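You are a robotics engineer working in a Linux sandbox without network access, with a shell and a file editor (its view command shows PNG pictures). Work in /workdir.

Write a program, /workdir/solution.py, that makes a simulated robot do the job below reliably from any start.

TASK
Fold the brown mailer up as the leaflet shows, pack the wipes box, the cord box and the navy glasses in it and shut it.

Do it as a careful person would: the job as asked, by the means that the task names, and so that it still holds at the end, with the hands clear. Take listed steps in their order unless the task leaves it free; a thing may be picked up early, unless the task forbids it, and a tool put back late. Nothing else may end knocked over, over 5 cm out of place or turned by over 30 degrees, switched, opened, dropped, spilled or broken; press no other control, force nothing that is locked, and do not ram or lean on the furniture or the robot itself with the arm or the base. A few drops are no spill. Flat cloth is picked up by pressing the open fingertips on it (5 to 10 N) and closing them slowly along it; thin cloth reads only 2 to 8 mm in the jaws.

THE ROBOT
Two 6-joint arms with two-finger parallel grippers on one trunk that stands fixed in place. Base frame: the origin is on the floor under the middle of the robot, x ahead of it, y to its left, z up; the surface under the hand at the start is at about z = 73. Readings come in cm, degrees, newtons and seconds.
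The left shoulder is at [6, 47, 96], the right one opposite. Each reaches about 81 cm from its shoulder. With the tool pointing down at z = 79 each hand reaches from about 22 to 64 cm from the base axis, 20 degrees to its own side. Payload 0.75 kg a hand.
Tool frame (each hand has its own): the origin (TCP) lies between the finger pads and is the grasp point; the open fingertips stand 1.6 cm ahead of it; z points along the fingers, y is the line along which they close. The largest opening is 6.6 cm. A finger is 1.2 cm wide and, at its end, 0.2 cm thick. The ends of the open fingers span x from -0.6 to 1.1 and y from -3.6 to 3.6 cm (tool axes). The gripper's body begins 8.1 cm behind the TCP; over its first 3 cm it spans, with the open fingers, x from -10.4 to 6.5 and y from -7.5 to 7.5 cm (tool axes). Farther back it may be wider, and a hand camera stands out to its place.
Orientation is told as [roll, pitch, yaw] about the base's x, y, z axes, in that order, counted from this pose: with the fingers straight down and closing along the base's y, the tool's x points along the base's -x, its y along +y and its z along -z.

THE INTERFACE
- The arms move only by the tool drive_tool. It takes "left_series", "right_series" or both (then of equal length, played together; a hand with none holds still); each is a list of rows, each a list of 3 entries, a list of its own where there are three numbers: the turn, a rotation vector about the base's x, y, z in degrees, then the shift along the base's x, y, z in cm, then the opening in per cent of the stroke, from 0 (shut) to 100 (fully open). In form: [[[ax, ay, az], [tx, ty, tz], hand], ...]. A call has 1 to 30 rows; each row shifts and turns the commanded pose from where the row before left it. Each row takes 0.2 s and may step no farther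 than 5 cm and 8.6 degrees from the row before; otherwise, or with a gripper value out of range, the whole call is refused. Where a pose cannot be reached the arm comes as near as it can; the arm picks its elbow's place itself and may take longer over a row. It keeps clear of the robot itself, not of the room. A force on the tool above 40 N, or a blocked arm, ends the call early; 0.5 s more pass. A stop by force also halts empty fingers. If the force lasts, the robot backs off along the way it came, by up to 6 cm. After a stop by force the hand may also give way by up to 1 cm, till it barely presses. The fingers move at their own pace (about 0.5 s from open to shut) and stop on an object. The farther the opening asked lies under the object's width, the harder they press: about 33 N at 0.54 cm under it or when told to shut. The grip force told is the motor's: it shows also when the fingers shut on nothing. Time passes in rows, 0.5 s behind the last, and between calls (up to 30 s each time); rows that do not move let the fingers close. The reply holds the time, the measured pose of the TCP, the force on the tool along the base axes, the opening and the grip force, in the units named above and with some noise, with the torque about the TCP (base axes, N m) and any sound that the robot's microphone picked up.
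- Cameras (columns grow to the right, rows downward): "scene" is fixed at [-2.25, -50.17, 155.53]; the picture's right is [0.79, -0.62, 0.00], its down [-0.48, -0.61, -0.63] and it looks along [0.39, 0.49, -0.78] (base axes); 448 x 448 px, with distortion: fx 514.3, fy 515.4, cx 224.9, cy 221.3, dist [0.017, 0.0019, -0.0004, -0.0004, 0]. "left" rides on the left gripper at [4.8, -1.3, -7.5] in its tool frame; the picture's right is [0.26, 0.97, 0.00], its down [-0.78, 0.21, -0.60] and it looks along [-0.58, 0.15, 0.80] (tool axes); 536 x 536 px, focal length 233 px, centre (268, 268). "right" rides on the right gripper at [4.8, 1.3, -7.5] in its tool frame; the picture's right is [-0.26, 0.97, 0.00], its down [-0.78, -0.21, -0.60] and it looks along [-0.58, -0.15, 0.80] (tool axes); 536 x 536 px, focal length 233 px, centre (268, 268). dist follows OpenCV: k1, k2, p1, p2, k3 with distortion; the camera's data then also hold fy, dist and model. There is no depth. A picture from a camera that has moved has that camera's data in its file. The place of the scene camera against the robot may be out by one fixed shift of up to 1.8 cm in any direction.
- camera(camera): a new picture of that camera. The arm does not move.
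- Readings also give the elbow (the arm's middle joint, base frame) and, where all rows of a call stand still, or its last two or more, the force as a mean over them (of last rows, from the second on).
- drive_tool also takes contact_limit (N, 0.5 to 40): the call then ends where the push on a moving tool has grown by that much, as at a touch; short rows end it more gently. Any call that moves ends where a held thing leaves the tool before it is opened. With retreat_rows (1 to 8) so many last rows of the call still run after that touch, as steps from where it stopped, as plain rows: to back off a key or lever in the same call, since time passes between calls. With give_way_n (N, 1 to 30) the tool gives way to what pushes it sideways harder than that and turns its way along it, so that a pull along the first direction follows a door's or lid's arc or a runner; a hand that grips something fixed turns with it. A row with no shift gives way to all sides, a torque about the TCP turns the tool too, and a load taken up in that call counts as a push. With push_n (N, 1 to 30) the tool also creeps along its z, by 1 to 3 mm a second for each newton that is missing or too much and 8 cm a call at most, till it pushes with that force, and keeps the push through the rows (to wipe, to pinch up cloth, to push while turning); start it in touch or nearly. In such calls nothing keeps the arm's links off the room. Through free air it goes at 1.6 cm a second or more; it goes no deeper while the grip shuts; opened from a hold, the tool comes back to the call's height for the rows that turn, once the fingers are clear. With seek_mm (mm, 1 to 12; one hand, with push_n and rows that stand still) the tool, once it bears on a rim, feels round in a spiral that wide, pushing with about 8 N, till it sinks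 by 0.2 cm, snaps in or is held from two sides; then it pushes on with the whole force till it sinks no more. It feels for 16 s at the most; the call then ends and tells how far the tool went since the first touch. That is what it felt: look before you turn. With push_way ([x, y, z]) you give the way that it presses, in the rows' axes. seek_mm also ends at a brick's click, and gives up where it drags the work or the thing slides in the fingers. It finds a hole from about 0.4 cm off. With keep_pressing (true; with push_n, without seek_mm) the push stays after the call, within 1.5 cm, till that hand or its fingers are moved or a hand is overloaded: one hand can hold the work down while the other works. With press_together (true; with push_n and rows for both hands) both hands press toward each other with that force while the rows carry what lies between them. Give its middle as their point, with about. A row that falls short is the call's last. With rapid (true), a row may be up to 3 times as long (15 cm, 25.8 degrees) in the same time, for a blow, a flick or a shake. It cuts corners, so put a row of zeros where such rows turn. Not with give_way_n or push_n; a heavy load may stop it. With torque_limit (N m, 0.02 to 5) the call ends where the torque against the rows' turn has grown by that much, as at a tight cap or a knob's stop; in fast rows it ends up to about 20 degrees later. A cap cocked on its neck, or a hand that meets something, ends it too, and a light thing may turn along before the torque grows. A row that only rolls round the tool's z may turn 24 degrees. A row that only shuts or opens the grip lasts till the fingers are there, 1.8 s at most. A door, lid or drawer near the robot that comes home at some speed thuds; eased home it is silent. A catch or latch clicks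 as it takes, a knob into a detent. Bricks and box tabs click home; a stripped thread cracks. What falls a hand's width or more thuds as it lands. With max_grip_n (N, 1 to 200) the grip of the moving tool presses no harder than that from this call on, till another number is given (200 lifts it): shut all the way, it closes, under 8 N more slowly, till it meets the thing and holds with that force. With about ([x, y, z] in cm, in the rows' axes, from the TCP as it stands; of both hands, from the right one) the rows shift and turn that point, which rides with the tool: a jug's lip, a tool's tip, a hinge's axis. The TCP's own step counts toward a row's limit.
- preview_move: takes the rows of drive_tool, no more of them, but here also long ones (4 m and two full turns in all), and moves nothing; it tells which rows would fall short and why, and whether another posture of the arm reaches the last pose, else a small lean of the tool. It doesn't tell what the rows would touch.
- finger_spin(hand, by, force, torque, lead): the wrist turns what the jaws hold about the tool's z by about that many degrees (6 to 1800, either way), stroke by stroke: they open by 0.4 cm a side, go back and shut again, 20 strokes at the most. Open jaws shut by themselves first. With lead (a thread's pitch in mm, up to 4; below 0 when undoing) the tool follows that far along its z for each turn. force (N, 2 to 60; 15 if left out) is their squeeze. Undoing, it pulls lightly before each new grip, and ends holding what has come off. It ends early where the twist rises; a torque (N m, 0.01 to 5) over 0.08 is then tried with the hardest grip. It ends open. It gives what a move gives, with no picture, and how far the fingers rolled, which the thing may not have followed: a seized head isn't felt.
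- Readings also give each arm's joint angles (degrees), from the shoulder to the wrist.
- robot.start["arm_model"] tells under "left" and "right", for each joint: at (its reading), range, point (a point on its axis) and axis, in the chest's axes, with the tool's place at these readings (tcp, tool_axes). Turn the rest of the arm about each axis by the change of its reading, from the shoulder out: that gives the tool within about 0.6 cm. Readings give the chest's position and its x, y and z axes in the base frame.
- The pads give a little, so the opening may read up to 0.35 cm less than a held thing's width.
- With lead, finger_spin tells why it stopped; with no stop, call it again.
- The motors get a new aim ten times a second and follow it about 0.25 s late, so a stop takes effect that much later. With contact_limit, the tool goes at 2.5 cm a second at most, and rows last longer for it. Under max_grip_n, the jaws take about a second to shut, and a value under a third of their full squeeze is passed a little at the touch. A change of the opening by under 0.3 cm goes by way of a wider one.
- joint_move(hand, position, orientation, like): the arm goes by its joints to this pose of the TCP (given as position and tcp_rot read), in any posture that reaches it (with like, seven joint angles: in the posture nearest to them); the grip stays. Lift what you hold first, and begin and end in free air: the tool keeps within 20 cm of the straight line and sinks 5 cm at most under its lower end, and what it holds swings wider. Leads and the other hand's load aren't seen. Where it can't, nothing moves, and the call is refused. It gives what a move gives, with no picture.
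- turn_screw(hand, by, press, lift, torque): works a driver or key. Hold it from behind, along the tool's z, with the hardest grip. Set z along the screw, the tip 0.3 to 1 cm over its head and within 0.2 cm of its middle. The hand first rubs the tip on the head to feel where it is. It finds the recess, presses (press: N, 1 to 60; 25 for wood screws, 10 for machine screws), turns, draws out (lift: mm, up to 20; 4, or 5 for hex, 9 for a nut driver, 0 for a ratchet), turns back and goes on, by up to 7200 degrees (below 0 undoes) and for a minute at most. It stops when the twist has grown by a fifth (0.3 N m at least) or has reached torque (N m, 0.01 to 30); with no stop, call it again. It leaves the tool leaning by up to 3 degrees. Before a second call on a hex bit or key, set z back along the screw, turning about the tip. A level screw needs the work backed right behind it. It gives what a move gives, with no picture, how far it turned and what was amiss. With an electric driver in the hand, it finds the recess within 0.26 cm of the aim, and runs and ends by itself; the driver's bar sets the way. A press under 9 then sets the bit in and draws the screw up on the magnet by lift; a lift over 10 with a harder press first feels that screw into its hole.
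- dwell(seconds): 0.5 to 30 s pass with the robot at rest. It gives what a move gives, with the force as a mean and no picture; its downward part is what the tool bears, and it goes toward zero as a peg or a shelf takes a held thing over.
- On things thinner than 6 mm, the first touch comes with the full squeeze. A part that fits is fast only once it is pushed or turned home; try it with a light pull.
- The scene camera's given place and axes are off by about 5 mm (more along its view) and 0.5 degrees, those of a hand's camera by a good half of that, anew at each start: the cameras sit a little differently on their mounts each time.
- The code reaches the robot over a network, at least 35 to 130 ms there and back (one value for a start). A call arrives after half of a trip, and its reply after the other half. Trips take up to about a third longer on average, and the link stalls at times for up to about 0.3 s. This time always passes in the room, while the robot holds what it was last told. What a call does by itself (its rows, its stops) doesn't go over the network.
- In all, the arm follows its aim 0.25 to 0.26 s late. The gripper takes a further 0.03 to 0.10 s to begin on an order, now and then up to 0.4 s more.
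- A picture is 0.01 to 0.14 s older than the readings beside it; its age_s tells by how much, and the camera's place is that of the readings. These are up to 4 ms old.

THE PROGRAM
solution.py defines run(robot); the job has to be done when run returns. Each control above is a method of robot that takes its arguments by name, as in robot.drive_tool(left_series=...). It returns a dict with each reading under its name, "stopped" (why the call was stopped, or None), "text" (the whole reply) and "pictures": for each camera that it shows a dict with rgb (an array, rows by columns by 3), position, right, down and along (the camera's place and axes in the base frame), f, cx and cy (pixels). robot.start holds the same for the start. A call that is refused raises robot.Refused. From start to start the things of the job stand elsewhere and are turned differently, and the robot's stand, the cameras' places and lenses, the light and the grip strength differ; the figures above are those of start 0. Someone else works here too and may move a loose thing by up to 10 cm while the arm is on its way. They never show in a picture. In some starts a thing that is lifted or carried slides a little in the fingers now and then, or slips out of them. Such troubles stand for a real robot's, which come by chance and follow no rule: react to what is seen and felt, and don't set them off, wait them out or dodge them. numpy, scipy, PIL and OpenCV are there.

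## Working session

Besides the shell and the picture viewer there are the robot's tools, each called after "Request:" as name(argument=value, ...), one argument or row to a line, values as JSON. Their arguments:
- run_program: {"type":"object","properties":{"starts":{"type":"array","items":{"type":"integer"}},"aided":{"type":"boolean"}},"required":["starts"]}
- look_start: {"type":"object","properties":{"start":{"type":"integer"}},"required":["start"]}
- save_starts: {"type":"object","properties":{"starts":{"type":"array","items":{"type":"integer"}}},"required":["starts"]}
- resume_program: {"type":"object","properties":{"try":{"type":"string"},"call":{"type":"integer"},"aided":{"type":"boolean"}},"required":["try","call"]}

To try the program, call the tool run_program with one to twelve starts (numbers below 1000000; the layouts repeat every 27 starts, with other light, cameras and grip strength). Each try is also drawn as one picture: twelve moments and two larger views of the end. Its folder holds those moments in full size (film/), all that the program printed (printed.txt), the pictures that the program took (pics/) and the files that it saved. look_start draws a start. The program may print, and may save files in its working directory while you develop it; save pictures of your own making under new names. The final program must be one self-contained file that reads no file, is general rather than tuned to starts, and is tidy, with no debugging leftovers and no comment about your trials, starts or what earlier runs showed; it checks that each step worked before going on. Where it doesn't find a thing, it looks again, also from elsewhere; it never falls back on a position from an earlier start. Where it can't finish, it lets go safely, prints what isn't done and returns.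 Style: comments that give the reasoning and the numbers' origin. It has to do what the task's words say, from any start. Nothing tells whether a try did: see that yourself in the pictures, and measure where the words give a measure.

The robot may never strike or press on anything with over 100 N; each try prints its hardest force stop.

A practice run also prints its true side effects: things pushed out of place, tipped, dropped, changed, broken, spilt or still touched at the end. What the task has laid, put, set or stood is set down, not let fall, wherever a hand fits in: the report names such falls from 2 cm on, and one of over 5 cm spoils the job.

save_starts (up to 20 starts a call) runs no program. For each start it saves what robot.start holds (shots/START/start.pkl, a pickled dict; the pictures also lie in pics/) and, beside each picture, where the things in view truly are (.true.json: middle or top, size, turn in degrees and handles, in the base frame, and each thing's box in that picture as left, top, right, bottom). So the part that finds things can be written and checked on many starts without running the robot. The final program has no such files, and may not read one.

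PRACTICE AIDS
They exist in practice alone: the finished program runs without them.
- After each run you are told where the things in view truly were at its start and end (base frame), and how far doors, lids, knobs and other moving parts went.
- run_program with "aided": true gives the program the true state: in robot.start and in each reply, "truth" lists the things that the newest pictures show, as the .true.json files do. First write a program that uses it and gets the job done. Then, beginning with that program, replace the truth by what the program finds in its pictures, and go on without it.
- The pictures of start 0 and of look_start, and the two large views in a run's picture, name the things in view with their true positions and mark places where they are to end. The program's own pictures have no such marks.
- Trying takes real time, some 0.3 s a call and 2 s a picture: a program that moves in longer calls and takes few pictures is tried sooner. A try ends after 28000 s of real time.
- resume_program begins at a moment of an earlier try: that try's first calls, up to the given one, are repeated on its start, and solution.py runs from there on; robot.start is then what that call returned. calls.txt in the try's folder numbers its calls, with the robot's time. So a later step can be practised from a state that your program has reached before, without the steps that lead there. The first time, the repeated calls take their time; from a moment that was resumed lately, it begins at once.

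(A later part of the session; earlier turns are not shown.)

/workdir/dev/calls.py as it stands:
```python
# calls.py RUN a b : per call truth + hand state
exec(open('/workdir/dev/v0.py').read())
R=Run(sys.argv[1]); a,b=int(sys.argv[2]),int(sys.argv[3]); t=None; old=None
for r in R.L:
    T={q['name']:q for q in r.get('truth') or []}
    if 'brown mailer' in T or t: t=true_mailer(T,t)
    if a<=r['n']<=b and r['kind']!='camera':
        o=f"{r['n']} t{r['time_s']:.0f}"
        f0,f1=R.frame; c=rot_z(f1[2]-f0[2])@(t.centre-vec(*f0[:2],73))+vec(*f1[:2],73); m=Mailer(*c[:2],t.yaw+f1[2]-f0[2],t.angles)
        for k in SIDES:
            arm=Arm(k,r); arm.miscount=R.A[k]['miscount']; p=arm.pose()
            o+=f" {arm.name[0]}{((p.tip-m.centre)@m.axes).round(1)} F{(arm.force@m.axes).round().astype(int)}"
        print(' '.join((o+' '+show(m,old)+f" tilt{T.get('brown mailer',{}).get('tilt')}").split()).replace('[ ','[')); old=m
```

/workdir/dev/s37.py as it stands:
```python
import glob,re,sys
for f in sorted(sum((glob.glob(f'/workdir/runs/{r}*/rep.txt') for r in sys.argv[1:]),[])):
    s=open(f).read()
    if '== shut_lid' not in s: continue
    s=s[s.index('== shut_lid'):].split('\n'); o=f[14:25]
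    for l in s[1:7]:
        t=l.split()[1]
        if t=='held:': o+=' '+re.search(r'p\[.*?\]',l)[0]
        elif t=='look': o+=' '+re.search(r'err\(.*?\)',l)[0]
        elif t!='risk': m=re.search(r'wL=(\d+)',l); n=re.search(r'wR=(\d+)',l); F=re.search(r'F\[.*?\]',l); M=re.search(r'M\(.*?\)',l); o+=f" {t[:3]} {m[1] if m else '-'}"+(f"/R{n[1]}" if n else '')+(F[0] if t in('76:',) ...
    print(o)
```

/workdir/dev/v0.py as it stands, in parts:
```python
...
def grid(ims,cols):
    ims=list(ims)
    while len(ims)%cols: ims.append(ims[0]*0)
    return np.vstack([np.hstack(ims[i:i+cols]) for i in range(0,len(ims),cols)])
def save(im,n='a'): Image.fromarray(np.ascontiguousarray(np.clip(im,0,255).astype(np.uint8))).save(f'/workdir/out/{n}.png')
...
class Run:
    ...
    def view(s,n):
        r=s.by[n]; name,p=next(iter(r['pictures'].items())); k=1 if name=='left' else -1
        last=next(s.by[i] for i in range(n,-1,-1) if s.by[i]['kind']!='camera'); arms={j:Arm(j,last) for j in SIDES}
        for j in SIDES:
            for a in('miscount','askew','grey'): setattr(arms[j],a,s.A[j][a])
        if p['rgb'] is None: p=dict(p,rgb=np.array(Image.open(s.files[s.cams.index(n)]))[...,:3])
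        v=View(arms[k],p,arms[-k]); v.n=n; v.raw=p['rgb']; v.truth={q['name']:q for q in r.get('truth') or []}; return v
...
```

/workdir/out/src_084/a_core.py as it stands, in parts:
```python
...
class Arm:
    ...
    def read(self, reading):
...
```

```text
truly, at the start (base frame, cm): brown mailer middle [30.9, -3.3, 73.1], turned -117.0 degrees; wipes box middle [65.9, -27.4, 73.8], turned -81.0 degrees; brown mailer inside top [31.3, -3.4, 73.3], turned -117.0 degrees; cord box middle [54.0, 20.9, 73.8], turned -30.0 degrees; navy glasses middle [44.1, -34.1, 74.3], turned -17.0 degrees; brown mailer right lid wing middle [40.6, -20.5, 73.1], turned to 0.0 degrees (shut 90.0, open 0.0); brown mailer right back ear middle [32.9, -17.4, 73.1], turned to 0.0 degrees (shut 90.0, open 0.0); navy glasses right temple middle [43.8, -33.1, 73.8], turned to 87.6 degrees (shut 88.0, open 0.0); navy glasses left temple middle [44.8, -33.4, 73.2], turned to 85.0 degrees (shut 85.0, open 0.0); brown mailer left outer wall middle [36.8, 8.3, 73.1], turned to -0.0 degrees (shut 90.0, open 0.0); brown mailer left wall top middle [38.4, 11.4, 73.1], turned to -0.0 degrees (shut 90.0, open 0.0); brown mailer left front ear middle [29.0, 10.9, 73.1], turned to -0.0 degrees (shut 90.0, open 0.0); brown mailer right wall top middle [23.5, -18.0, 73.1], turned to -0.0 degrees (shut 90.0, open 0.0); brown mailer right outer wall middle [25.0, -14.9, 73.1], turned to -0.0 degrees (shut 90.0, open 0.0); brown mailer lid middle [45.6, -10.7, 73.1], turned to -0.0 degrees (shut 90.0, open 0.0); brown mailer left inner wall middle [39.9, 14.5, 73.1], turned to -0.0 degrees (shut 90.0, open 0.0)
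truly, at the end (base frame, cm): brown mailer middle [39.4, -0.9, 75.2], turned -91.0 degrees; wipes box middle [60.8, -28.1, 73.8], turned -80.0 degrees; brown mailer inside top [39.8, -0.9, 75.2], turned -91.0 degrees; cord box middle [54.0, 20.9, 73.8], turned -30.0 degrees; navy glasses middle [44.1, -34.1, 74.3], turned -17.0 degrees; brown mailer left wall top middle [39.5, 15.6, 74.9], turned to -8.4 degrees (shut 90.0, open 0.0); brown mailer left inner wall middle [39.6, 19.0, 75.0], turned to 13.8 degrees (shut 90.0, open 0.0); brown mailer left outer wall middle [39.6, 12.1, 75.2], turned to -4.2 degrees (shut 90.0, open 0.0); brown mailer left front ear middle [34.7, 10.4, 80.5], turned to -36.1 degrees (shut 90.0, open 0.0); brown mailer left back ear middle [46.6, 10.7, 75.6], turned to -0.6 degrees (shut 90.0, open 0.0); brown mailer left lid wing middle [49.6, 9.8, 82.8], turned to -1.1 degrees (shut 90.0, open 0.0); brown mailer right lid wing middle [49.2, -12.2, 82.5], turned to -1.1 degrees (shut 90.0, open 0.0); brown mailer right front ear middle [34.2, -12.2, 80.1], turned to -36.3 degrees (shut 90.0, open 0.0); brown mailer front wall middle [35.7, -0.9, 79.9], turned to 90.9 degrees (shut 90.0, open 0.0); brown mailer back wall middle [46.5, -1.0, 75.5], turned to 64.8 degrees (shut 90.0, open 0.0); brown mailer right inner wall middle [39.1, -20.8, 75.0], turned to -0.1 degrees (shut 90.0, open 0.0)
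truly, parts that move: brown mailer right lid wing turns from 90 (shut) to 0 (open) degrees: 0 at the start, -1.1 to 6.2 on the way, -1.1 at the end; brown mailer right back ear turns from 90 (shut) to 0 (open) degrees: 0 at the start, -1.5 to 0.3 on the way, -1 at the end; navy glasses right temple turns from 88 (shut) to 0 (open) degrees: 87.6 at the start, 87.6 to 87.6 on the way, 87.6 at the end; navy glasses left temple turns from 85 (shut) to 0 (open) degrees: 85 at the start, 85 to 85 on the way, 85 at the end; brown mailer left outer wall turns from 90 (shut) to 0 (open) degrees: -0 at the start, -4.3 to 3.2 on the way, -4.2 at the end; brown mailer left wall top turns from 90 (shut) to 0 (open) degrees: -0 at the start, -9.7 to 1.1 on the way, -8.4 at the end; brown mailer left front ear turns from 90 (shut) to 0 (open) degrees: -0 at the start, -76.7 to 0.1 on the way, -36.1 at the end; brown mailer right wall top turns from 90 (shut) to 0 (open) degrees: -0 at the start, -0 to 0.6 on the way, 0.2 at the end
ABORT the step 'crease back' failed 4 times 400s real 734s; crease_back(-1,) 1 crease_back(-1,) 2 crease_back(-1,) 3

start 68: the program ran to its end; ended at 1134 s after 558 calls; force stops 0; side effects: none; picture: runs/084_start68/film.png
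truly, at the start (base frame, cm): brown mailer middle [31.8, 2.4, 73.1], turned -88.0 degrees; wipes box middle [54.3, -18.6, 73.8], turned -115.0 degrees; brown mailer inside top [32.2, 2.4, 73.3], turned -88.0 degrees; cord box middle [45.7, 23.5, 73.8], turned 151.0 degrees; navy glasses middle [41.8, -28.7, 74.3], turned -3.0 degrees; brown mailer right inner wall middle [32.4, -17.5, 73.1], turned to -0.0 degrees (shut 90.0, open 0.0); brown mailer right wall top middle [32.3, -14.1, 73.1], turned to -0.0 degrees (shut 90.0, open 0.0); navy glasses right temple middle [41.4, -27.8, 73.8], turned to 87.6 degrees (shut 88.0, open 0.0); brown mailer right back ear middle [40.3, -9.1, 73.1], turned to 0.0 degrees (shut 90.0, open 0.0); brown mailer right outer wall middle [32.2, -10.6, 73.1], turned to -0.0 degrees (shut 90.0, open 0.0); navy glasses left temple middle [42.3, -27.9, 73.2], turned to 85.0 degrees (shut 85.0, open 0.0); brown mailer right lid wing middle [48.5, -8.2, 73.1], turned to 0.0 degrees (shut 90.0, open 0.0); brown mailer right front ear middle [24.0, -9.6, 73.1], turned to -0.0 degrees (shut 90.0, open 0.0); brown mailer left outer wall middle [31.4, 15.4, 73.1], turned to -0.0 degrees (shut 90.0, open 0.0); brown mailer left wall top middle [31.3, 18.8, 73.1], turned to -0.0 degrees (shut 90.0, open 0.0); brown mailer left inner wall middle [31.2, 22.2, 73.1], turned to -0.0 degrees (shut 90.0, open 0.0)
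truly, at the end (base frame, cm): brown mailer left wall top middle [39.7, 12.5, 79.4], turned to 93.5 degrees (shut 90.0, open 0.0); brown mailer right wall top middle [40.5, -6.5, 79.4], turned to 94.3 degrees (shut 90.0, open 0.0); brown mailer left outer wall middle [39.7, 12.9, 76.3], turned to 89.6 degrees (shut 90.0, open 0.0); brown mailer left lid wing middle [39.9, 11.4, 76.9], turned to 97.8 degrees (shut 90.0, open 0.0); brown mailer right outer wall middle [40.5, -6.8, 76.3], turned to 89.6 degrees (shut 90.0, open 0.0); brown mailer left inner wall middle [39.7, 12.1, 76.3], turned to 85.9 degrees (shut 90.0, open 0.0); brown mailer right lid wing middle [40.6, -5.2, 77.0], turned to 103.0 degrees (shut 90.0, open 0.0); brown mailer right front ear middle [37.3, -6.6, 76.4], turned to 89.4 degrees (shut 90.0, open 0.0); brown mailer left front ear middle [36.6, 12.4, 76.4], turned to 89.4 degrees (shut 90.0, open 0.0); brown mailer right inner wall middle [40.5, -6.1, 76.3], turned to 85.1 degrees (shut 90.0, open 0.0); brown mailer lid middle [40.1, 3.0, 79.2], turned to 91.4 degrees (shut 90.0, open 0.0); brown mailer back wall middle [45.2, 3.2, 76.3], turned to 91.2 degrees (shut 90.0, open 0.0); brown mailer tuck flap middle [35.2, 2.8, 76.2], turned to 88.0 degrees (shut 90.0, open 0.0); brown mailer front wall middle [34.7, 2.8, 76.3], turned to 84.6 degrees (shut 90.0, open 0.0); sun stick middle [31.3, -41.5, 74.2], turned -94.0 degrees; orange sunglasses middle [39.6, -44.9, 73.9], turned -87.0 degrees
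truly, parts that move: brown mailer right inner wall turns from 90 (shut) to 0 (open) degrees: -0 at the start, -0 to 108.9 on the way, 85.1 at the end; brown mailer right wall top turns from 90 (shut) to 0 (open) degrees: -0 at the start, -1.1 to 98.9 on the way, 94.3 at the end; navy glasses right temple turns from 88 (shut) to 0 (open) degrees: 87.6 at the start, 87.4 to 87.7 on the way, 87.6 at the end; brown mailer right back ear turns from 90 (shut) to 0 (open) degrees: 0 at the start, -75.9 to 160.3 on the way, 89.5 at the end; brown mailer right outer wall turns from 90 (shut) to 0 (open) degrees: -0 at the start, -0.4 to 90.4 on the way, 89.6 at the end; navy glasses left temple turns from 85 (shut) to 0 (open) degrees: 85 at the start, 84.7 to 85 on the way, 85 at the end; brown mailer right lid wing turns from 90 (shut) to 0 (open) degrees: 0 at the start, 0 to 172 on the way, 103 at the end; brown mailer right front ear turns from 90 (shut) to 0 (open) degrees: -0 at the start, -76.5 to 172 on the way, 89.4 at the end
END 1134s real 1958s;

start 69: the program ran to its end; ended at 1240 s after 585 calls; force stops 0; side effects: none; picture: runs/084_start69/film.png
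truly, at the start (base frame, cm): brown mailer middle [30.5, -0.8, 73.1], turned -71.0 degrees; wipes box middle [46.9, -26.3, 73.8], turned -153.0 degrees; brown mailer inside top [30.9, -0.6, 73.3], turned -71.0 degrees; cord box middle [59.2, 26.7, 73.8], turned -87.0 degrees; navy glasses middle [29.9, -26.5, 74.3], turned -26.0 degrees; brown mailer left lid wing middle [42.6, 14.9, 73.1], turned to 0.0 degrees (shut 90.0, open 0.0); brown mailer left back ear middle [34.5, 13.0, 73.1], turned to 0.0 degrees (shut 90.0, open 0.0); brown mailer lid middle [46.1, 4.5, 73.1], turned to -0.0 degrees (shut 90.0, open 0.0); brown mailer back wall middle [38.4, 1.9, 73.1], turned to -0.0 degrees (shut 90.0, open 0.0); brown mailer left outer wall middle [26.3, 11.6, 73.1], turned to -0.0 degrees (shut 90.0, open 0.0); brown mailer tuck flap middle [53.4, 7.0, 73.1], turned to -0.0 degrees (shut 90.0, open 0.0); brown mailer left wall top middle [25.2, 14.9, 73.1], turned to -0.0 degrees (shut 90.0, open 0.0); brown mailer left inner wall middle [24.2, 18.1, 73.1], turned to -0.0 degrees (shut 90.0, open 0.0); brown mailer right lid wing middle [49.6, -6.0, 73.1], turned to 0.0 degrees (shut 90.0, open 0.0); brown mailer right back ear middle [42.0, -9.3, 73.1], turned to 0.0 degrees (shut 90.0, open 0.0); brown mailer left front ear middle [19.0, 7.8, 73.1], turned to -0.0 degrees (shut 90.0, open 0.0)
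truly, at the end (base frame, cm): brown mailer right wall top middle [39.6, -6.1, 79.4], turned to 92.5 degrees (shut 90.0, open 0.0); brown mailer left wall top middle [39.5, 13.0, 79.5], turned to 87.3 degrees (shut 90.0, open 0.0); brown mailer right outer wall middle [39.6, -6.4, 76.3], turned to 89.6 degrees (shut 90.0, open 0.0); brown mailer left outer wall middle [39.5, 13.3, 76.3], turned to 89.6 degrees (shut 90.0, open 0.0); brown mailer right lid wing middle [39.7, -4.7, 77.0], turned to 103.0 degrees (shut 90.0, open 0.0); brown mailer left lid wing middle [39.7, 11.9, 76.9], turned to 96.0 degrees (shut 90.0, open 0.0); brown mailer right inner wall middle [39.6, -5.7, 76.4], turned to 86.8 degrees (shut 90.0, open 0.0); brown mailer left inner wall middle [39.5, 12.6, 76.4], turned to 92.0 degrees (shut 90.0, open 0.0); brown mailer right front ear middle [36.5, -6.1, 76.3], turned to 89.4 degrees (shut 90.0, open 0.0); brown mailer left front ear middle [36.4, 12.9, 76.3], turned to 89.7 degrees (shut 90.0, open 0.0); brown mailer lid middle [39.6, 3.4, 79.2], turned to 91.4 degrees (shut 90.0, open 0.0); brown mailer tuck flap middle [34.7, 3.4, 76.2], turned to 88.1 degrees (shut 90.0, open 0.0); brown mailer front wall middle [34.2, 3.4, 76.3], turned to 86.2 degrees (shut 90.0, open 0.0); brown mailer back wall middle [44.7, 3.5, 76.3], turned to 91.2 degrees (shut 90.0, open 0.0); sun stick middle [26.3, -46.5, 74.2], turned -94.0 degrees; orange sunglasses middle [34.6, -49.9, 73.9], turned -87.0 degrees
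truly, parts that move: brown mailer left lid wing turns from 90 (shut) to 0 (open) degrees: 0 at the start, -0.1 to 172 on the way, 96 at the end; brown mailer left back ear turns from 90 (shut) to 0 (open) degrees: 0 at the start, -74.5 to 161.9 on the way, 89.5 at the end; brown mailer lid turns from 90 (shut) to 0 (open) degrees: -0 at the start, -45.6 to 91.5 on the way, 91.4 at the end; brown mailer back wall turns from 90 (shut) to 0 (open) degrees: -0 at the start, -0 to 161.6 on the way, 91.2 at the end; brown mailer left outer wall turns from 90 (shut) to 0 (open) degrees: -0 at the start, -0.1 to 90.4 on the way, 89.6 at the end; brown mailer tuck flap turns from 90 (shut) to 0 (open) degrees: -0 at the start, -1.3 to 115.5 on the way, 88.1 at the end; brown mailer left wall top turns from 90 (shut) to 0 (open) degrees: -0 at the start, -0.4 to 99 on the way, 87.3 at the end; brown mailer left inner wall turns from 90 (shut) to 0 (open) degrees: -0 at the start, -0.1 to 109.7 on the way, 92 at the end
END 1240s real 2112s; ! raise_back(1,) 1

start 76: the program ran to its end; ended at 1169 s after 561 calls; force stops 0; side effects: none; picture: runs/084_start76/film.png
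truly, at the start (base frame, cm): brown mailer middle [32.2, 3.0, 73.1], turned -88.0 degrees; wipes box middle [45.3, -19.0, 73.8], turned 71.0 degrees; brown mailer inside top [32.6, 3.0, 73.3], turned -88.0 degrees; cord box middle [54.5, 27.9, 73.8], turned 144.0 degrees; navy glasses middle [37.5, -29.1, 74.3], turned -8.0 degrees; brown mailer left outer wall middle [31.7, 16.0, 73.1], turned to -0.0 degrees (shut 90.0, open 0.0); brown mailer left wall top middle [31.5, 19.5, 73.1], turned to -0.0 degrees (shut 90.0, open 0.0); brown mailer left back ear middle [39.9, 15.1, 73.1], turned to 0.0 degrees (shut 90.0, open 0.0); brown mailer left front ear middle [23.6, 14.4, 73.1], turned to -0.0 degrees (shut 90.0, open 0.0); brown mailer left inner wall middle [31.4, 22.9, 73.1], turned to -0.0 degrees (shut 90.0, open 0.0); brown mailer right wall top middle [32.9, -13.5, 73.1], turned to -0.0 degrees (shut 90.0, open 0.0); brown mailer right inner wall middle [33.0, -16.9, 73.1], turned to -0.0 degrees (shut 90.0, open 0.0); brown mailer right outer wall middle [32.8, -10.0, 73.1], turned to -0.0 degrees (shut 90.0, open 0.0); brown mailer back wall middle [40.5, 3.3, 73.1], turned to -0.0 degrees (shut 90.0, open 0.0); brown mailer front wall middle [23.9, 2.6, 73.1], turned to 0.0 degrees (shut 90.0, open 0.0); brown mailer right front ear middle [24.6, -9.1, 73.1], turned to -0.0 degrees (shut 90.0, open 0.0)
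truly, at the end (base frame, cm): brown mailer right wall top middle [39.9, -6.1, 79.4], turned to 94.2 degrees (shut 90.0, open 0.0); brown mailer left wall top middle [39.9, 13.0, 79.4], turned to 93.0 degrees (shut 90.0, open 0.0); brown mailer right outer wall middle [39.9, -6.4, 76.3], turned to 89.6 degrees (shut 90.0, open 0.0); brown mailer right lid wing middle [40.0, -4.7, 77.0], turned to 103.0 degrees (shut 90.0, open 0.0); brown mailer left outer wall middle [39.9, 13.3, 76.3], turned to 89.6 degrees (shut 90.0, open 0.0); brown mailer right inner wall middle [39.9, -5.7, 76.3], turned to 85.2 degrees (shut 90.0, open 0.0); brown mailer left lid wing middle [40.0, 11.8, 76.9], turned to 97.7 degrees (shut 90.0, open 0.0); brown mailer right front ear middle [36.7, -6.1, 76.3], turned to 89.4 degrees (shut 90.0, open 0.0); brown mailer left inner wall middle [39.9, 12.6, 76.3], turned to 86.3 degrees (shut 90.0, open 0.0); brown mailer left front ear middle [36.7, 13.0, 76.3], turned to 89.6 degrees (shut 90.0, open 0.0); brown mailer lid middle [39.9, 3.4, 79.2], turned to 91.4 degrees (shut 90.0, open 0.0); brown mailer back wall middle [44.9, 3.4, 76.3], turned to 91.2 degrees (shut 90.0, open 0.0); brown mailer tuck flap middle [35.0, 3.4, 76.2], turned to 88.0 degrees (shut 90.0, open 0.0); brown mailer front wall middle [34.4, 3.4, 76.3], turned to 84.8 degrees (shut 90.0, open 0.0); sun stick middle [26.3, -41.5, 74.2], turned -94.0 degrees; orange sunglasses middle [34.6, -44.9, 73.9], turned -87.0 degrees
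truly, parts that move: brown mailer left outer wall turns from 90 (shut) to 0 (open) degrees: -0 at the start, -0.1 to 90.2 on the way, 89.6 at the end; brown mailer left wall top turns from 90 (shut) to 0 (open) degrees: -0 at the start, -0.1 to 98.4 on the way, 93 at the end; brown mailer left back ear turns from 90 (shut) to 0 (open) degrees: 0 at the start, -76.1 to 160.5 on the way, 89.5 at the end; brown mailer left front ear turns from 90 (shut) to 0 (open) degrees: -0 at the start, -75.8 to 172 on the way, 89.6 at the end; brown mailer left inner wall turns from 90 (shut) to 0 (open) degrees: -0 at the start, -0.1 to 109.8 on the way, 86.3 at the end; brown mailer right wall top turns from 90 (shut) to 0 (open) degrees: -0 at the start, -1.1 to 98.5 on the way, 94.2 at the end; brown mailer right inner wall turns from 90 (shut) to 0 (open) degrees: -0 at the start, -0 to 110.4 on the way, 85.2 at the end; brown mailer right outer wall turns from 90 (shut) to 0 (open) degrees: -0 at the start, -0.7 to 90.3 on the way, 89.6 at the end
END 1169s real 2018s; the wipes box is no longer where it was
```

```bash
cd /workdir && python3 dev/s37.py 084; echo; sed -n '/== raise_front/,$p' runs/084_start67/rep.txt | cut -c1-230 | head -60
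```

```text
084_start59 p[-1.5 9.2 7.4] err(-0.0,-0.1,0) 112 - ent 102 76: 96F[-1 -3 4] shu -
084_start60 p[-1.6 9.4 7.3] err(-0.1,0.1,1) 112 - ent - 76: -F[0 -2 4] shu -
084_start61 p[-1.5 9.3 7.3] err(0.0,0.0,1) 112 - ent - 76: -F[-1 -3 3] shu -
084_start62 p[-1.5 9.2 7.4] err(0.1,-0.0,1) 112 - ent 99 76: 96F[0 -2 3] shu -
084_start63 p[-1.6 9.3 7.3] err(0.0,0.0,0) 112 - ent - 76: -F[0 -2 3] shu -
084_start64 p[-1.8 9.3 7.3] err(-0.1,0.1,0) 112 - 657 - 658 - 659 -
084_start65 p[-1.8 9.3 7.3] err(-0.1,-0.0,1) 112 - ent - 76: -F[-1 -3 3] shu -
084_start66 p[-1.5 9.5 7.2] err(-0.1,0.0,1) 112 - ent - 76: -F[1 -1 5] shu -
084_start68 p[-1.5 9.2 7.4] err(0.1,0.0,1) 112 - ent - 76: -F[0 -2 2] shu -
084_start69 p[-1.6 9.2 7.5] err(-0.0,-0.1,0) 112 - ent - 76: -F[0 -2 3] shu -
084_start76 p[-1.6 9.4 7.3] err(-0.1,0.1,1) 112 - ent - 76: -F[1 -1 4] shu -

132 == raise_front(-1,) 0 t247 |
138 135: r p[1.6 -4.9 5.7] e[-0.3 0.1 -0.2] F[-4 -1 1] g6.43 | f=132
139 flat 10: r p[3.1 -4.8 3.5] e[-0.3 0.1 -0. ] F[-9 -6 16] g6.4 | f=160 feL=-75 feR=-75
140 flat: r p[3.2 -4.8 3.5] e[-0.2 0.1 -0.1] F[-8 -5 14] g6.43 | feL=-77 feR=-77
147 look fit0.90 err(-0.1,-0.1,0) : | f=90 feL=-40 feR=-40
147 == crease_back(-1,) 0 t288 |
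151 held: l p[0.1 16.4 1.6] e[0.1 -0.4 0.6] F[-8 4 29] g6.61 | M(39.0,-0.9,-1.0) feL=-37 oL=-4 tL=-10 iL=12 tilt22
153 look fit0.53 err(-0.1,0.1,-0) f+80 b-22 oL+14 tL+10 iL-11: | tilt22
157 140: l p[-0.9 16.3 1.4] e[0.3 -0.4 0.5] F[-7 4 21] g6.64 r p[-6. -6.3 11.8] e[3.7 0.1 2.7] F[12 3 15] g0.0 | M(38.4,-0.8,-2.6) f=96 l=47 oL=-0 tL=1 iL=18 tilt18
163 look fit0.71 err(-0.2,-0.2,0) f+26 b-22 feL+37 oL+21 tL+10 iL-14 feR+10: | M(39.1,-1.0,-1.0) f=91 b=61 l=20 oL=-4 tL=-9 iL=14 tilt21
163 == crease_back(-1,) 1 t339 | tilt21
166 140: l p[-0.8 16.6 1.5] e[0.3 -0.6 0.6] F[-5 1 23] g6.61 r p[-10.4 -6.5 8.1] e[-0.1 -0.1 -0. ] F[0 1 1] g0.0 | f=93 oL=-1 iL=17 feR=-36 tilt20
172 look fit0.75 err(-0.3,-0.2,0) f+25 b-21 feL+36 oL+21 tL+9 iL-14 feR+7: | f=91 b=65 l=38 oL=-4 tilt21
172 == crease_back(-1,) 2 t360 | tilt21
175 140: l p[-0.7 16.5 1.6] e[0.4 -0.6 0.6] F[-4 0 22] g6.61 r p[-11.7 -6.4 4.1] e[-0.2 0. 0. ] F[0 -1 1] g0.0 | M(39.3,-1.0,-1.0) iL=15 tilt21
181 look fit0.75 err(-0.2,-0.1,0) f+24 b-21 feL+36 oL+21 tL+10 iL-13 feR+7: | t=3 tilt21
181 == crease_back(-1,) 3 t380 | tilt21
184 140: l p[-0.7 16.5 1.6] e[0.4 -0.6 0.6] F[-4 -1 22] g6.61 r p[-12. -6.5 3.2] e[-0.2 -0.1 0.2] F[0 0 1] g0.0 | tilt21
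190 look fit0.73 err(-0.3,-0.1,0) f+23 b-21 feL+36 oL+21 tL+9 iL-13 feR+7: | tilt21
190 ABORT the step 'crease back' failed 4 times: | tilt21
```

View /workdir/runs/084_start67/film.png

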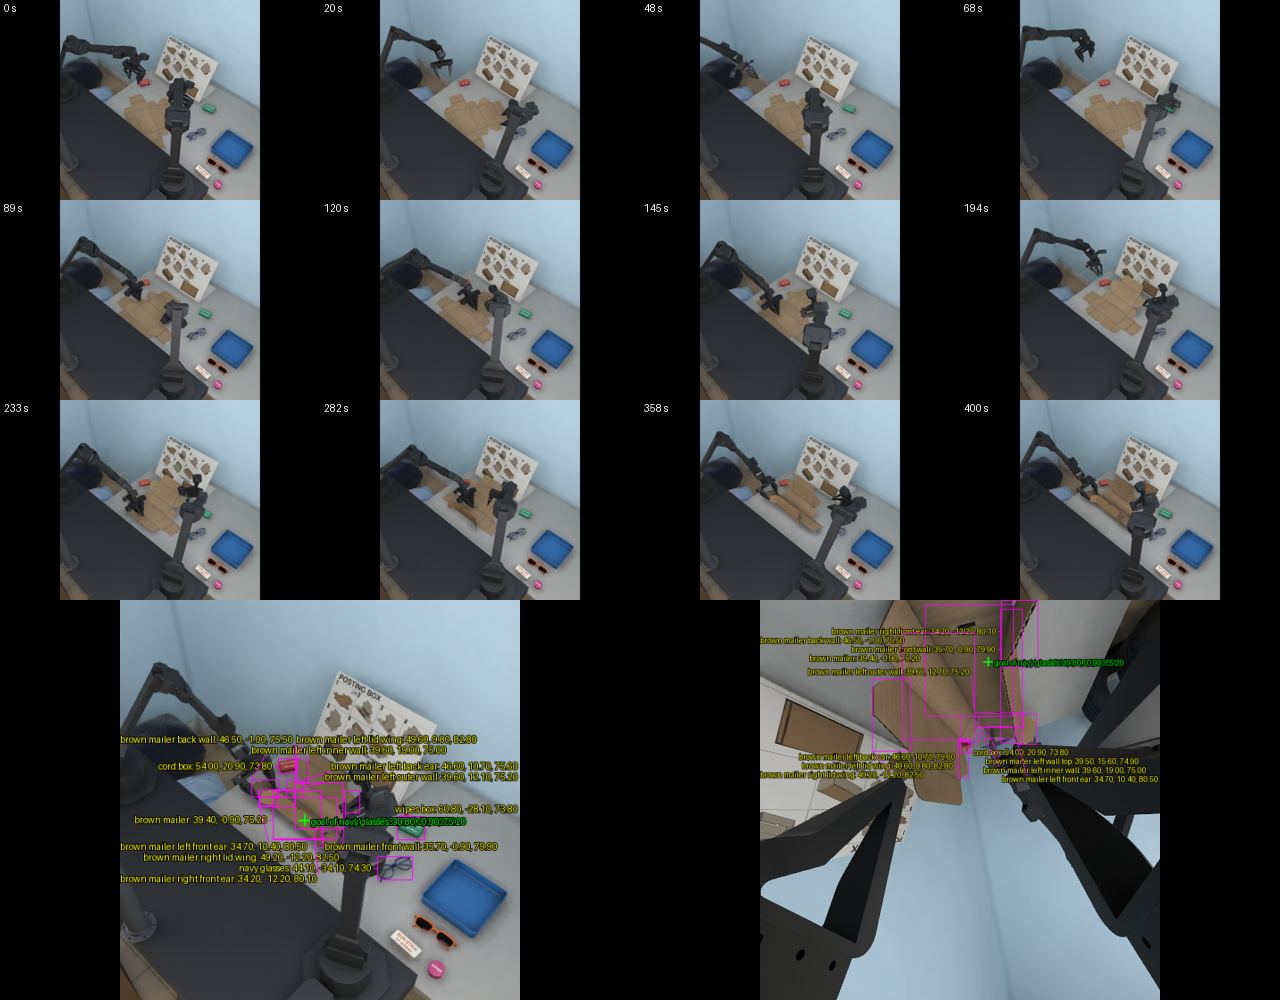

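```bash
cd /workdir && cat dev/v0.py | head -50; python3 dev/calls.py 84_67 146 153 | cut -c1-260; ls runs/084_start67/pics | tr '\n' ' ' | cut -c1-2000 | grep -o '[0-9]*_left.png' | tr '\n' ' '; grep -h -A1 "== crease_back" runs/08[34]*/rep.txt | grep held | cut -c1-170; sed -n '/== raise_back/,/== raise_front/p' runs/084_start67/rep.txt | cut -c1-200
```

```text
import sys,glob,pickle,zlib,os
exec(''.join(open(f).read() for f in sorted(glob.glob('/workdir/src/[a-c]_*.py'))))
exec(open('/workdir/dev/tr.py').read())
np.set_printoptions(precision=2,suppress=True,linewidth=200)
from PIL import Image
def rundir(run): return sorted(glob.glob('/workdir/runs/%03d_start%s'%(int(str(run).split('_')[0]),(str(run)+'_*').split('_')[1])))[0]
def runs(n): return ['%d_%s'%(n,d.split('start')[1]) for d in sorted(glob.glob('/workdir/runs/%03d_start*'%n),key=lambda d:int(d.split('start')[1]))]
def load(run): return pickle.load(open(rundir(run)+'/log.pkl','rb'))
def grid(ims,cols):
    ims=list(ims)
    while len(ims)%cols: ims.append(ims[0]*0)
    return np.vstack([np.hstack(ims[i:i+cols]) for i in range(0,len(ims),cols)])
def save(im,n='a'): Image.fromarray(np.ascontiguousarray(np.clip(im,0,255).astype(np.uint8))).save(f'/workdir/out/{n}.png')
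LOC={}
def DEV(l): LOC.update(l)
class Run:
    def __init__(s,run):
        s.name=run; s.d=rundir(run); s.L=load(run); S=pickle.load(open(s.d+'/states.pkl','rb')); s.S=S
        b=S[max(S)]; st=pickle.loads(b if b[0]==128 else zlib.decompress(b)); s.A=st[0]
        if os.path.exists(s.d+'/looks.pkl'): s.frame,s.looks=pickle.load(open(s.d+'/looks.pkl','rb'))
        s.cams=[r['n'] for r in s.L if r['kind']=='camera']; s.by={r['n']:r for r in s.L}
        s.files=sorted(glob.glob(s.d+'/pics/*.png'),key=lambda f:int(os.path.basename(f).split('_')[0]))[-len(s.cams):]
        b=S[min(S)]
        if b[0]==128: M=pickle.loads(b)[1]; s.m=Mailer(*M['centre'][:2],M['yaw'])
        else: M=pickle.loads(zlib.decompress(b))[1]; s.m=M and Mailer(*M)
    def view(s,n):
        r=s.by[n]; name,p=next(iter(r['pictures'].items())); k=1 if name=='left' else -1
        last=next(s.by[i] for i in range(n,-1,-1) if s.by[i]['kind']!='camera'); arms={j:Arm(j,last) for j in SIDES}
        for j in SIDES:
            for a in('miscount','askew','grey'): setattr(arms[j],a,s.A[j][a])
        if p['rgb'] is None: p=dict(p,rgb=np.array(Image.open(s.files[s.cams.index(n)]))[...,:3])
        v=View(arms[k],p,arms[-k]); v.n=n; v.raw=p['rgb']; v.truth={q['name']:q for q in r.get('truth') or []}; return v
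    def places(s,upto=40):
        T={}
        for r in s.L[:upto]: T.update({q['name']:q for q in r.get('truth') or []})
        T0={}
        for r in s.L[:24]: T0.update({q['name']:q for q in r.get('truth') or []})
        t=true_mailer(T0); R=rot_z(s.m.yaw-t.yaw)
        return {n:Place(R@(vec(*q['centre'][:2],73)-t.centre)+s.m.centre,q['yaw']+s.m.yaw-t.yaw) for n,q in T.items() if 'yaw' in q and 'centre' in q},T
S66=['66_%d'%s for s in (0,3,4,6,9,10,11,13,17,20,24,26)]
146 t288 l[3.2 0.9 0.5] F[1 3 22] r[-1.5 -16.9 20.5] F[2 0 0] M(38.0,-0.8,-0.6) f=90 b=27 l=16 feL=-40 feR=-40 tilt0
148 t296 l[0.6 15.6 6.8] F[2 -2 -1] r[-2.1 -17.1 20.5] F[1 1 0] M(38.6,-0.7,-0.7) feL=-37 tilt26
149 t300 l[-1. 16.6 2.3] F[-2 0 1] r[-2.2 -17.1 20.5] F[1 1 -1] M(38.7,-0.7,-0.8) tilt26
150 t302 l[-1. 16.4 1.6] F[-7 2 29] r[-2.6 -16.9 20.5] F[1 0 -1] M(39.1,-0.9,-0.7) oL=-3 tL=-10 iL=11 tilt23
151 t303 l[-1.1 16.4 1.6] F[-8 4 29] r[-2.5 -16.9 20.5] F[2 0 -1] M(39.0,-0.9,-1.0) tilt22
000_left.png 002_left.png 005_left.png 009_left.png 014_left.png 018_left.png 022_left.png 025_left.png 029_left.png 042_left.png 045_left.png 072_left.png 076_left.png 083_left.png 093_left.png 102_left.png 112_left.png 126_left.png 129_left.png 137_left.png 153_left.png 155_left.png 171_left.png 183_left.png 191_left.png 201_left.png 211_left.png 221_left.png 166 held: r p[0. -16.8 1. ] e[0. 0. 0.] F[-2 -3 25] g6.42 |
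157 held: r p[0.1 -16.9 1. ] e[0.1 -0.1 -0. ] F[-5 -7 26] g6.41 | M(38.5,3.1,-0.1)
194 held: r p[-0.1 -16.9 0.9] e[-0.1 -0. -0.1] F[-1 0 21] g6.4 |
149 held: r p[0.2 -16.8 1. ] e[0.2 0. 0.1] F[-5 -7 27] g6.4 |
167 held: r p[-0. -16.8 1. ] e[-0. 0.1 0. ] F[-4 -4 26] g6.43 |
144 held: r p[0. -16.9 0.9] e[0. -0.1 -0.1] F[-1 -1 26] g6.59 |
152 held: l p[0.1 16.8 1. ] e[0.1 -0. 0. ] F[0 0 18] g6.44 |
157 held: r p[0.1 -16.8 1. ] e[0.1 0. -0. ] F[-8 -5 26] g6.38 |
150 held: r p[-0.1 -16.8 1. ] e[-0.1 0.1 0. ] F[-3 -6 27] g6.43 | M(38.4,4.5,-1.2)
136 held: r p[0.1 -16.9 0.8] e[0.1 -0.1 -0.1] F[-3 -6 23] g6.45 | M(37.9,4.0,-0.8) b=24
150 held: l p[0.2 16.6 1. ] e[0.2 -0.2 0. ] F[-1 0 22] g6.6 | M(38.1,-7.0,1.8)
144 held: r p[0.2 -16.8 0.9] e[0.2 0. -0.1] F[-1 0 25] g6.39 | M(38.4,1.1,-1.5)
194 held: l p[0. 17. 0.9] e[0. 0.1 -0. ] F[-3 1 25] g6.6 | M(39.2,-1.0,1.9)
168 held: r p[-0.1 -16.8 0.9] e[-0.1 -0. -0. ] F[-4 -7 27] g6.44 | M(38.0,3.9,-1.7)
134 held: r p[0.1 -16.7 0.9] e[0.1 0.1 -0.1] F[-1 0 24] g6.41 |
136 held: r p[0.1 -16.8 0.9] e[0.1 0. -0.1] F[-1 -1 25] g6.6 |
158 held: r p[-0.1 -16.8 1. ] e[-0.1 -0. 0. ] F[2 2 22] g6.59 |
154 held: r p[-0.1 -16.7 0.9] e[-0.1 0.1 -0. ] F[4 3 23] g6.59 | M(38.3,5.1,-1.0)
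144 held: r p[0.1 -16.8 0.9] e[0.1 -0. -0. ] F[-3 -2 24] g6.38 | b=26
128 held: l p[-0. 16.8 0.9] e[-0. -0. -0.1] F[-4 0 25] g6.44 |
151 held: l p[0.1 16.4 1.6] e[0.1 -0.4 0.6] F[-8 4 29] g6.61 | M(39.0,-0.9,-1.0) feL=-37 oL=-4 tL=-10 iL=12 tilt22
141 held: r p[0.2 -16.7 1. ] e[0.2 0.1 0. ] F[-2 1 24] g6.4 |
164 held: r p[0.1 -16.9 0.9] e[0.1 -0.1 -0.1] F[-1 0 22] g6.56 | M(38.5,1.7,-0.5) b=26
149 held: r p[0.1 -16.9 0.9] e[0.1 -0.1 -0.1] F[-2 -2 24] g6.6 |
79 == raise_back(-1,) 0 t140 |
81 held: l p[-1.4 2.8 0.5] e[0.1 -0.1 0.2] F[-4 2 25] g0.0 |
83 look fit0.90 err(0.0,0.0,0) : |
87 peg15: r p[23.2 -6.7 4.9] e[0.3 -0.7 -0.4] F[2 0 -3] g0.0 | M(31.6,-0.7,-1.0) b=6 l=22
88 peg: r p[7.1 -6.8 17.4] e[1.2 -0.8 0. ] F[4 -4 -1] g0.0 | M(31.8,-0.6,-0.2) b=68 l=33
94 look fit0.87 err(0.0,0.0,-0) : | b=27 l=17
94 == tip_blank(-1,) 0 t169 |
98 dragged: l p[6.8 14.3 0.5] e[0.1 -0.2 0.1] F[-7 2 11] g0.0 r p[6.9 -15.3 0.3] e[0.1 -0.1 -0. ] F[-6 -1 10] g0.0 | M(38.2,-1.0,-0.1)
106 look fit0.86 err(0.0,-0.1,-0) : |
111 held: l p[-6.9 0.2 0.6] e[0.1 -0.2 0.2] F[-1 4 21] g0.0 | b=25
113 look fit0.90 err(0.0,-0.1,-0) : |
117 pinched: r p[8.4 -6. 17.9] e[0.6 -0.3 -0.1] F[4 1 0] g0.19 | f=4 b=57 l=29 tilt4
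118 tipped: l p[-6.9 0.2 0.6] e[0. -0.2 0.2] F[-2 5 24] g0.0 r p[5. -6. 24.5] e[0.3 -0.3 -0.9] F[2 0 -5] g0.19 | M(37.0,-1.0,-0.3) f=40 b=34 l=14 oL=3 oR=3 tilt40
120 off: | M(38.1,-1.0,-0.1) f=11 b=29 l=17 tilt11
125 held: l p[2.9 1.2 0.5] e[0.1 -0.1 0.2] F[-2 4 23] g0.0 | M(37.9,-0.7,-0.8) b=27 oL=1 oR=0
127 look fit0.89 err(0.0,-0.0,0) : |
132 look fit0.84 err(0.0,-0.0,0) : |
132 == raise_front(-1,) 0 t247 |
```

```bash
cd /workdir && python3 - <<'E'
exec(open('dev/v0.py').read())
R=Run('84_67')
save(grid([R.view(n).raw for n in (152,153)],2))
E
```

```text
(no output)
```

View /workdir/out/a.png

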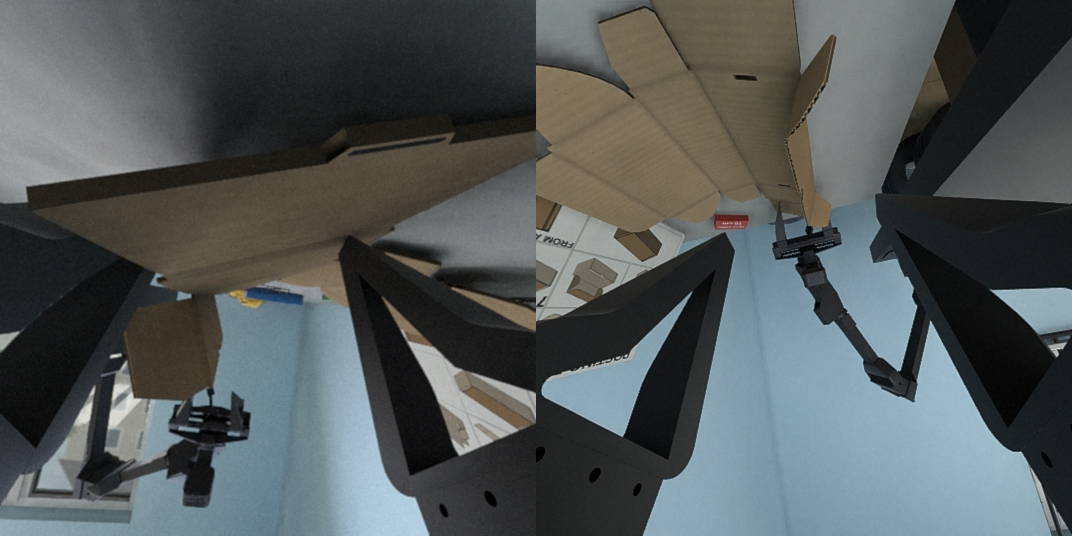

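```bash
cd /workdir && grep -h " held: " runs/08[34]*/rep.txt runs/078*/rep.txt | grep -v ' 7\.[0-9]*\] e' | grep -o 'e\[[^]]*\]' | awk '{gsub(/[]e[]/," "); print $3+0}' | sort -n | uniq -c | tr '\n' ' '; echo; for s in 64 60 61; do echo "--- $s"; sed -n "/== pack('wipes/,/== pack('cord/p" runs/084_start$s/rep.txt | cut -c1-210; done
```

```text
      1 -0.2      54 -0.1     142 0      96 0.1      22 0.2       1 0.6 
--- 64
387 == pack('wipes box',) 0 t817 |
  390 wipes box at [ 50.4 -14. ] 156 err [ 0.1  -0.02] -1
  392 wipes box at [ 50.4 -14. ] 156 err [ 0.1  -0.02] -1
  395 cord box at [61.  26.2] 12 err [0.18 0.07] 0
  397 navy glasses at [ 35.4 -25.6] 356 err [-0.09 -0.18] -2
  399 wipes box at [ 50.4 -14. ] 154 err [ 0.1  -0.02] -3
399 aside Place(foot=([50., -14., 73.]), yaw=139): |
401 hover True [0.2 0.4]: |
  401 wipes box at [ 50.6 -13.6] 156 err [0.3  0.38] -1
402 !! an arm was stopped t847 l p[18.1 20.7 16.6] e[0.1 -0.1 -0. ] F[-2 0 0] g6.55 r p[12.5 -18. 6.2] e[0.9 0.8 3.4] F[-13 -8 4] g6.59 |
411 look fit0.86 err(-0.1,0.1,0) tL-5 iL+5: |
411 == pack('wipes box',) 1 t861 |
417 look fit0.86 err(-0.1,0.1,-0) tL-5 iL+5: |
  420 wipes box at [ 50.4 -14. ] 156 err [ 0.1  -0.02] -1
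  422 wipes box at [ 50.4 -14. ] 156 err [ 0.1  -0.02] -1
  425 cord box at [61.  26.2] 12 err [0.18 0.07] 0
  427 navy glasses at [ 35.4 -25.6] 356 err [-0.09 -0.18] -2
  429 wipes box at [ 50.4 -14. ] 154 err [ 0.1  -0.02] -3
429 aside Place(foot=([49., -15., 73.]), yaw=154): |
432 hover True [-0.4 0.6]: |
  432 wipes box at [ 50.  -13.4] 156 err [-0.3   0.58] -1
435 hover True [-0.2 0.2]: |
  435 wipes box at [ 50.  -13.4] 156 err [-0.3   0.58] -1
440 !! an arm was stopped t909 l p[17.9 20.7 16.8] e[0. -0.1 -0.1] F[0 1 1] g6.55 r p[11.4 -18.5 1.8] e[0.4 0.2 1.2] F[-10 -6 4] g6.59 |
450 look fit0.86 err(-0.1,0.1,-0) tL-5 iL+5: |
450 == pack('wipes box',) 2 t924 |
456 look fit0.86 err(-0.0,0.1,-0) tL-5 iL+5: |
  459 wipes box at [ 50.4 -14. ] 158 err [ 0.1  -0.02] 1
  461 wipes box at [ 50.4 -14. ] 156 err [ 0.1  -0.02] -1
  464 cord box at [61.  26.2] 14 err [0.18 0.07] 2
  466 navy glasses at [ 35.4 -25.6] 358 err [-0.09 -0.18] 0
  468 wipes box at [ 50.4 -14. ] 156 err [ 0.1  -0.02] -1
468 aside Place(foot=([49., -15., 73.]), yaw=156): |
470 on top: r p[12.1 -18.7 1.9] e[0. 0.1 -0. ] F[2 2 14] g2.37 |
471 slid: r p[10.7 -19.7 2. ] e[0. 0. -0.] F[4 3 10] g2.37 |
  474 wipes box at [ 48.6 -15.4] 154 err [-0.08 -0.15] -3
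474 == pack('wipes box',) 3 t972 |
481 look fit0.87 err(-0.1,0.1,-0) tL-5 iL+5: |
  484 wipes box at [ 48.8 -15.2] 156 err [0.12 0.05] -1
488 hover True [0. 0.]: |
  488 wipes box at [ 48.8 -15.2] 154 err [0.12 0.05] -3
491 hover True [0. 0.]: |
  491 wipes box at [ 48.8 -15.2] 154 err [0.12 0.05] -3
496 grip: r p[9.8 -20.4 0.7] e[-0. 0. 0.1] F[1 0 -1] g4.96 |
501 look fit0.81 err(-0.1,0.0,0) tL-5 iL+5: |
505 set: r p[0.4 -3.1 1.2] e[0.1 0. 0.4] F[-1 -2 0] g4.96 |
  508 wipes box at [39.   1.8] 4 err [-0.08  0.08] -1
508 berth 0.2 0.0 2 front -3.8: |
515 look fit0.85 err(-0.1,0.1,-0) tL-5 iL+5: |
515 == pack('cord box',) 0 t1037 |
--- 60
396 == pack('wipes box',) 0 t823 |
  399 wipes box at [ 53.6 -18.2] 26 err [0.04 0.03] 1
401 hover True [0.2 0.2]: |
  401 wipes box at [ 53.8 -18. ] 24 err [0.24 0.23] -1
403 hover True [0.2 0. ]: |
  403 wipes box at [ 53.8 -18. ] 24 err [0.24 0.23] -1
406 grip: r p[15. -22.1 0.7] e[0.2 0.1 0.1] F[-1 -1 1] g4.9 |
  # 408 ['heard: thud', 'stopped in row 16 (right hand): the held thing left the tool; the commanded pose is now the measured one']
408 !! an arm was stopped t849 l p[1.7 17.8 21.4] e[0. 0. 0.] F[1 0 0] g6.61 r p[-1.1 -3.9 8.8] e[0. 0. 0.] F[2 4 -1] g3.04 |
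417 look fit0.86 err(-0.0,0.0,0) tL-4 iL+5 tR-5 iR+5: |
417 == pack('wipes box',) 1 t861 |
423 look fit0.87 err(-0.0,0.0,0) tL-4 iL+5 tR-5 iR+5: |
  426 wipes box at [ 36.4 -10. ] 6 err [-0.09  0.18] -3
  428 wipes box at [ 36.4 -10.2] 8 err [-0.09 -0.02] -1
  431 cord box at [59.2 26.8] 108 err [0.03 0.08] -2
  433 navy glasses at [ 30.  -27.2] 344 err [ 0.06 -0.07] -1
  435 wipes box at [ 36.4 -10.2] 8 err [-0.09 -0.02] -1
435 aside Place(foot=([36., -14., 73.]), yaw=8): |
438 on top: r p[-1.8 -13.6 1.9] e[0. -0.1 -0. ] F[0 -1 11] g2.41 |
439 slid: r p[-2.5 -17.5 1.9] e[-0.2 -0.2 -0. ] F[1 5 7] g2.41 |
  442 wipes box at [ 35.6 -14.4] 8 err [-0.03 -0.02] -1
442 == pack('wipes box',) 2 t910 |
449 look fit0.86 err(-0.0,-0.0,0) tL-4 iL+5 tR-5 iR+5: |
  452 wipes box at [ 35.6 -14.4] 8 err [-0.03 -0.02] -1
454 hover True [0.4 0. ]: |
  454 wipes box at [ 36.  -14.4] 6 err [ 0.37 -0.02] -3
458 hover True [0. 0.]: |
  458 wipes box at [ 36.  -14.4] 6 err [ 0.37 -0.02] -3
461 grip: r p[-2.8 -18.3 0.5] e[0.1 0.1 -0. ] F[0 0 0] g4.93 |
465 look fit0.84 err(0.0,-0.0,0) tL-4 iL+5 tR-5 iR+5: |
469 set: r p[0.2 -2.8 1.2] e[-0.1 0.3 0.3] F[0 -1 1] g4.93 |
  472 wipes box at [40.   1.2] 2 err [1.51 0.16] -1
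472 berth 0.9 0.3 1 front -3.0: |
480 look fit0.86 err(-0.0,0.0,0) tL-4 iL+5 tR-5 iR+5: |
480 == pack('cord box',) 0 t970 |
--- 61
371 == pack('wipes box',) 0 t791 |
  374 wipes box at [ 55.4 -18.6] 156 err [ 0.21 -0.03] -1
  376 wipes box at [ 55.4 -18.6] 156 err [ 0.21 -0.03] -1
  379 cord box at [47.4 25.6] 58 err [-0.05  0.14] 3
  381 navy glasses at [ 28.4 -31. ] 6 err [ 0.15 -0.32] 0
  383 wipes box at [ 55.6 -18.8] 154 err [ 0.41 -0.23] -3
383 aside Place(foot=([57., -20., 73.]), yaw=154): |
385 hover True [0. 0.]: |
  385 wipes box at [ 55.6 -18.8] 154 err [ 0.41 -0.23] -3
387 hover True [0. 0.]: |
  387 wipes box at [ 55.6 -18.8] 154 err [ 0.41 -0.23] -3
392 grip: r p[17.2 -18.7 0.7] e[0.2 0.2 0.1] F[-1 -1 1] g4.98 |
395 set: r p[18.5 -20.1 0.6] e[0.2 -0.1 0.1] F[-3 -2 2] g4.98 |
  398 wipes box at [ 57.  -20.2] 154 err [ 0.41 -0.32] -2
398 == pack('wipes box',) 1 t838 |
405 look fit0.87 err(-0.0,-0.1,1) tL-4 iL+5: |
  408 wipes box at [ 56.8 -20. ] 156 err [ 0.21 -0.12] 0
410 hover True [0. 0.]: |
  410 wipes box at [ 56.8 -20. ] 154 err [ 0.21 -0.12] -2
413 hover True [0. 0.]: |
  413 wipes box at [ 56.8 -20. ] 154 err [ 0.21 -0.12] -2
419 grip: r p[18.2 -20.1 0.5] e[0.1 -0.1 -0.1] F[-3 -1 1] g4.93 |
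423 look fit0.82 err(0.1,-0.1,1) tL-4 iL+5: |
427 set: r p[0.1 -3.1 1. ] e[-0.2 0. 0.2] F[-1 -1 0] g4.93 |
  430 wipes box at [38.8 -3.2] 0 err [ 0.15 -0.09] -2
430 berth 0.1 0.1 -1 front -4.1: |
438 look fit0.87 err(-0.0,-0.1,1) tL-4 iL+5: |
438 == pack('cord box',) 0 t899 |
```

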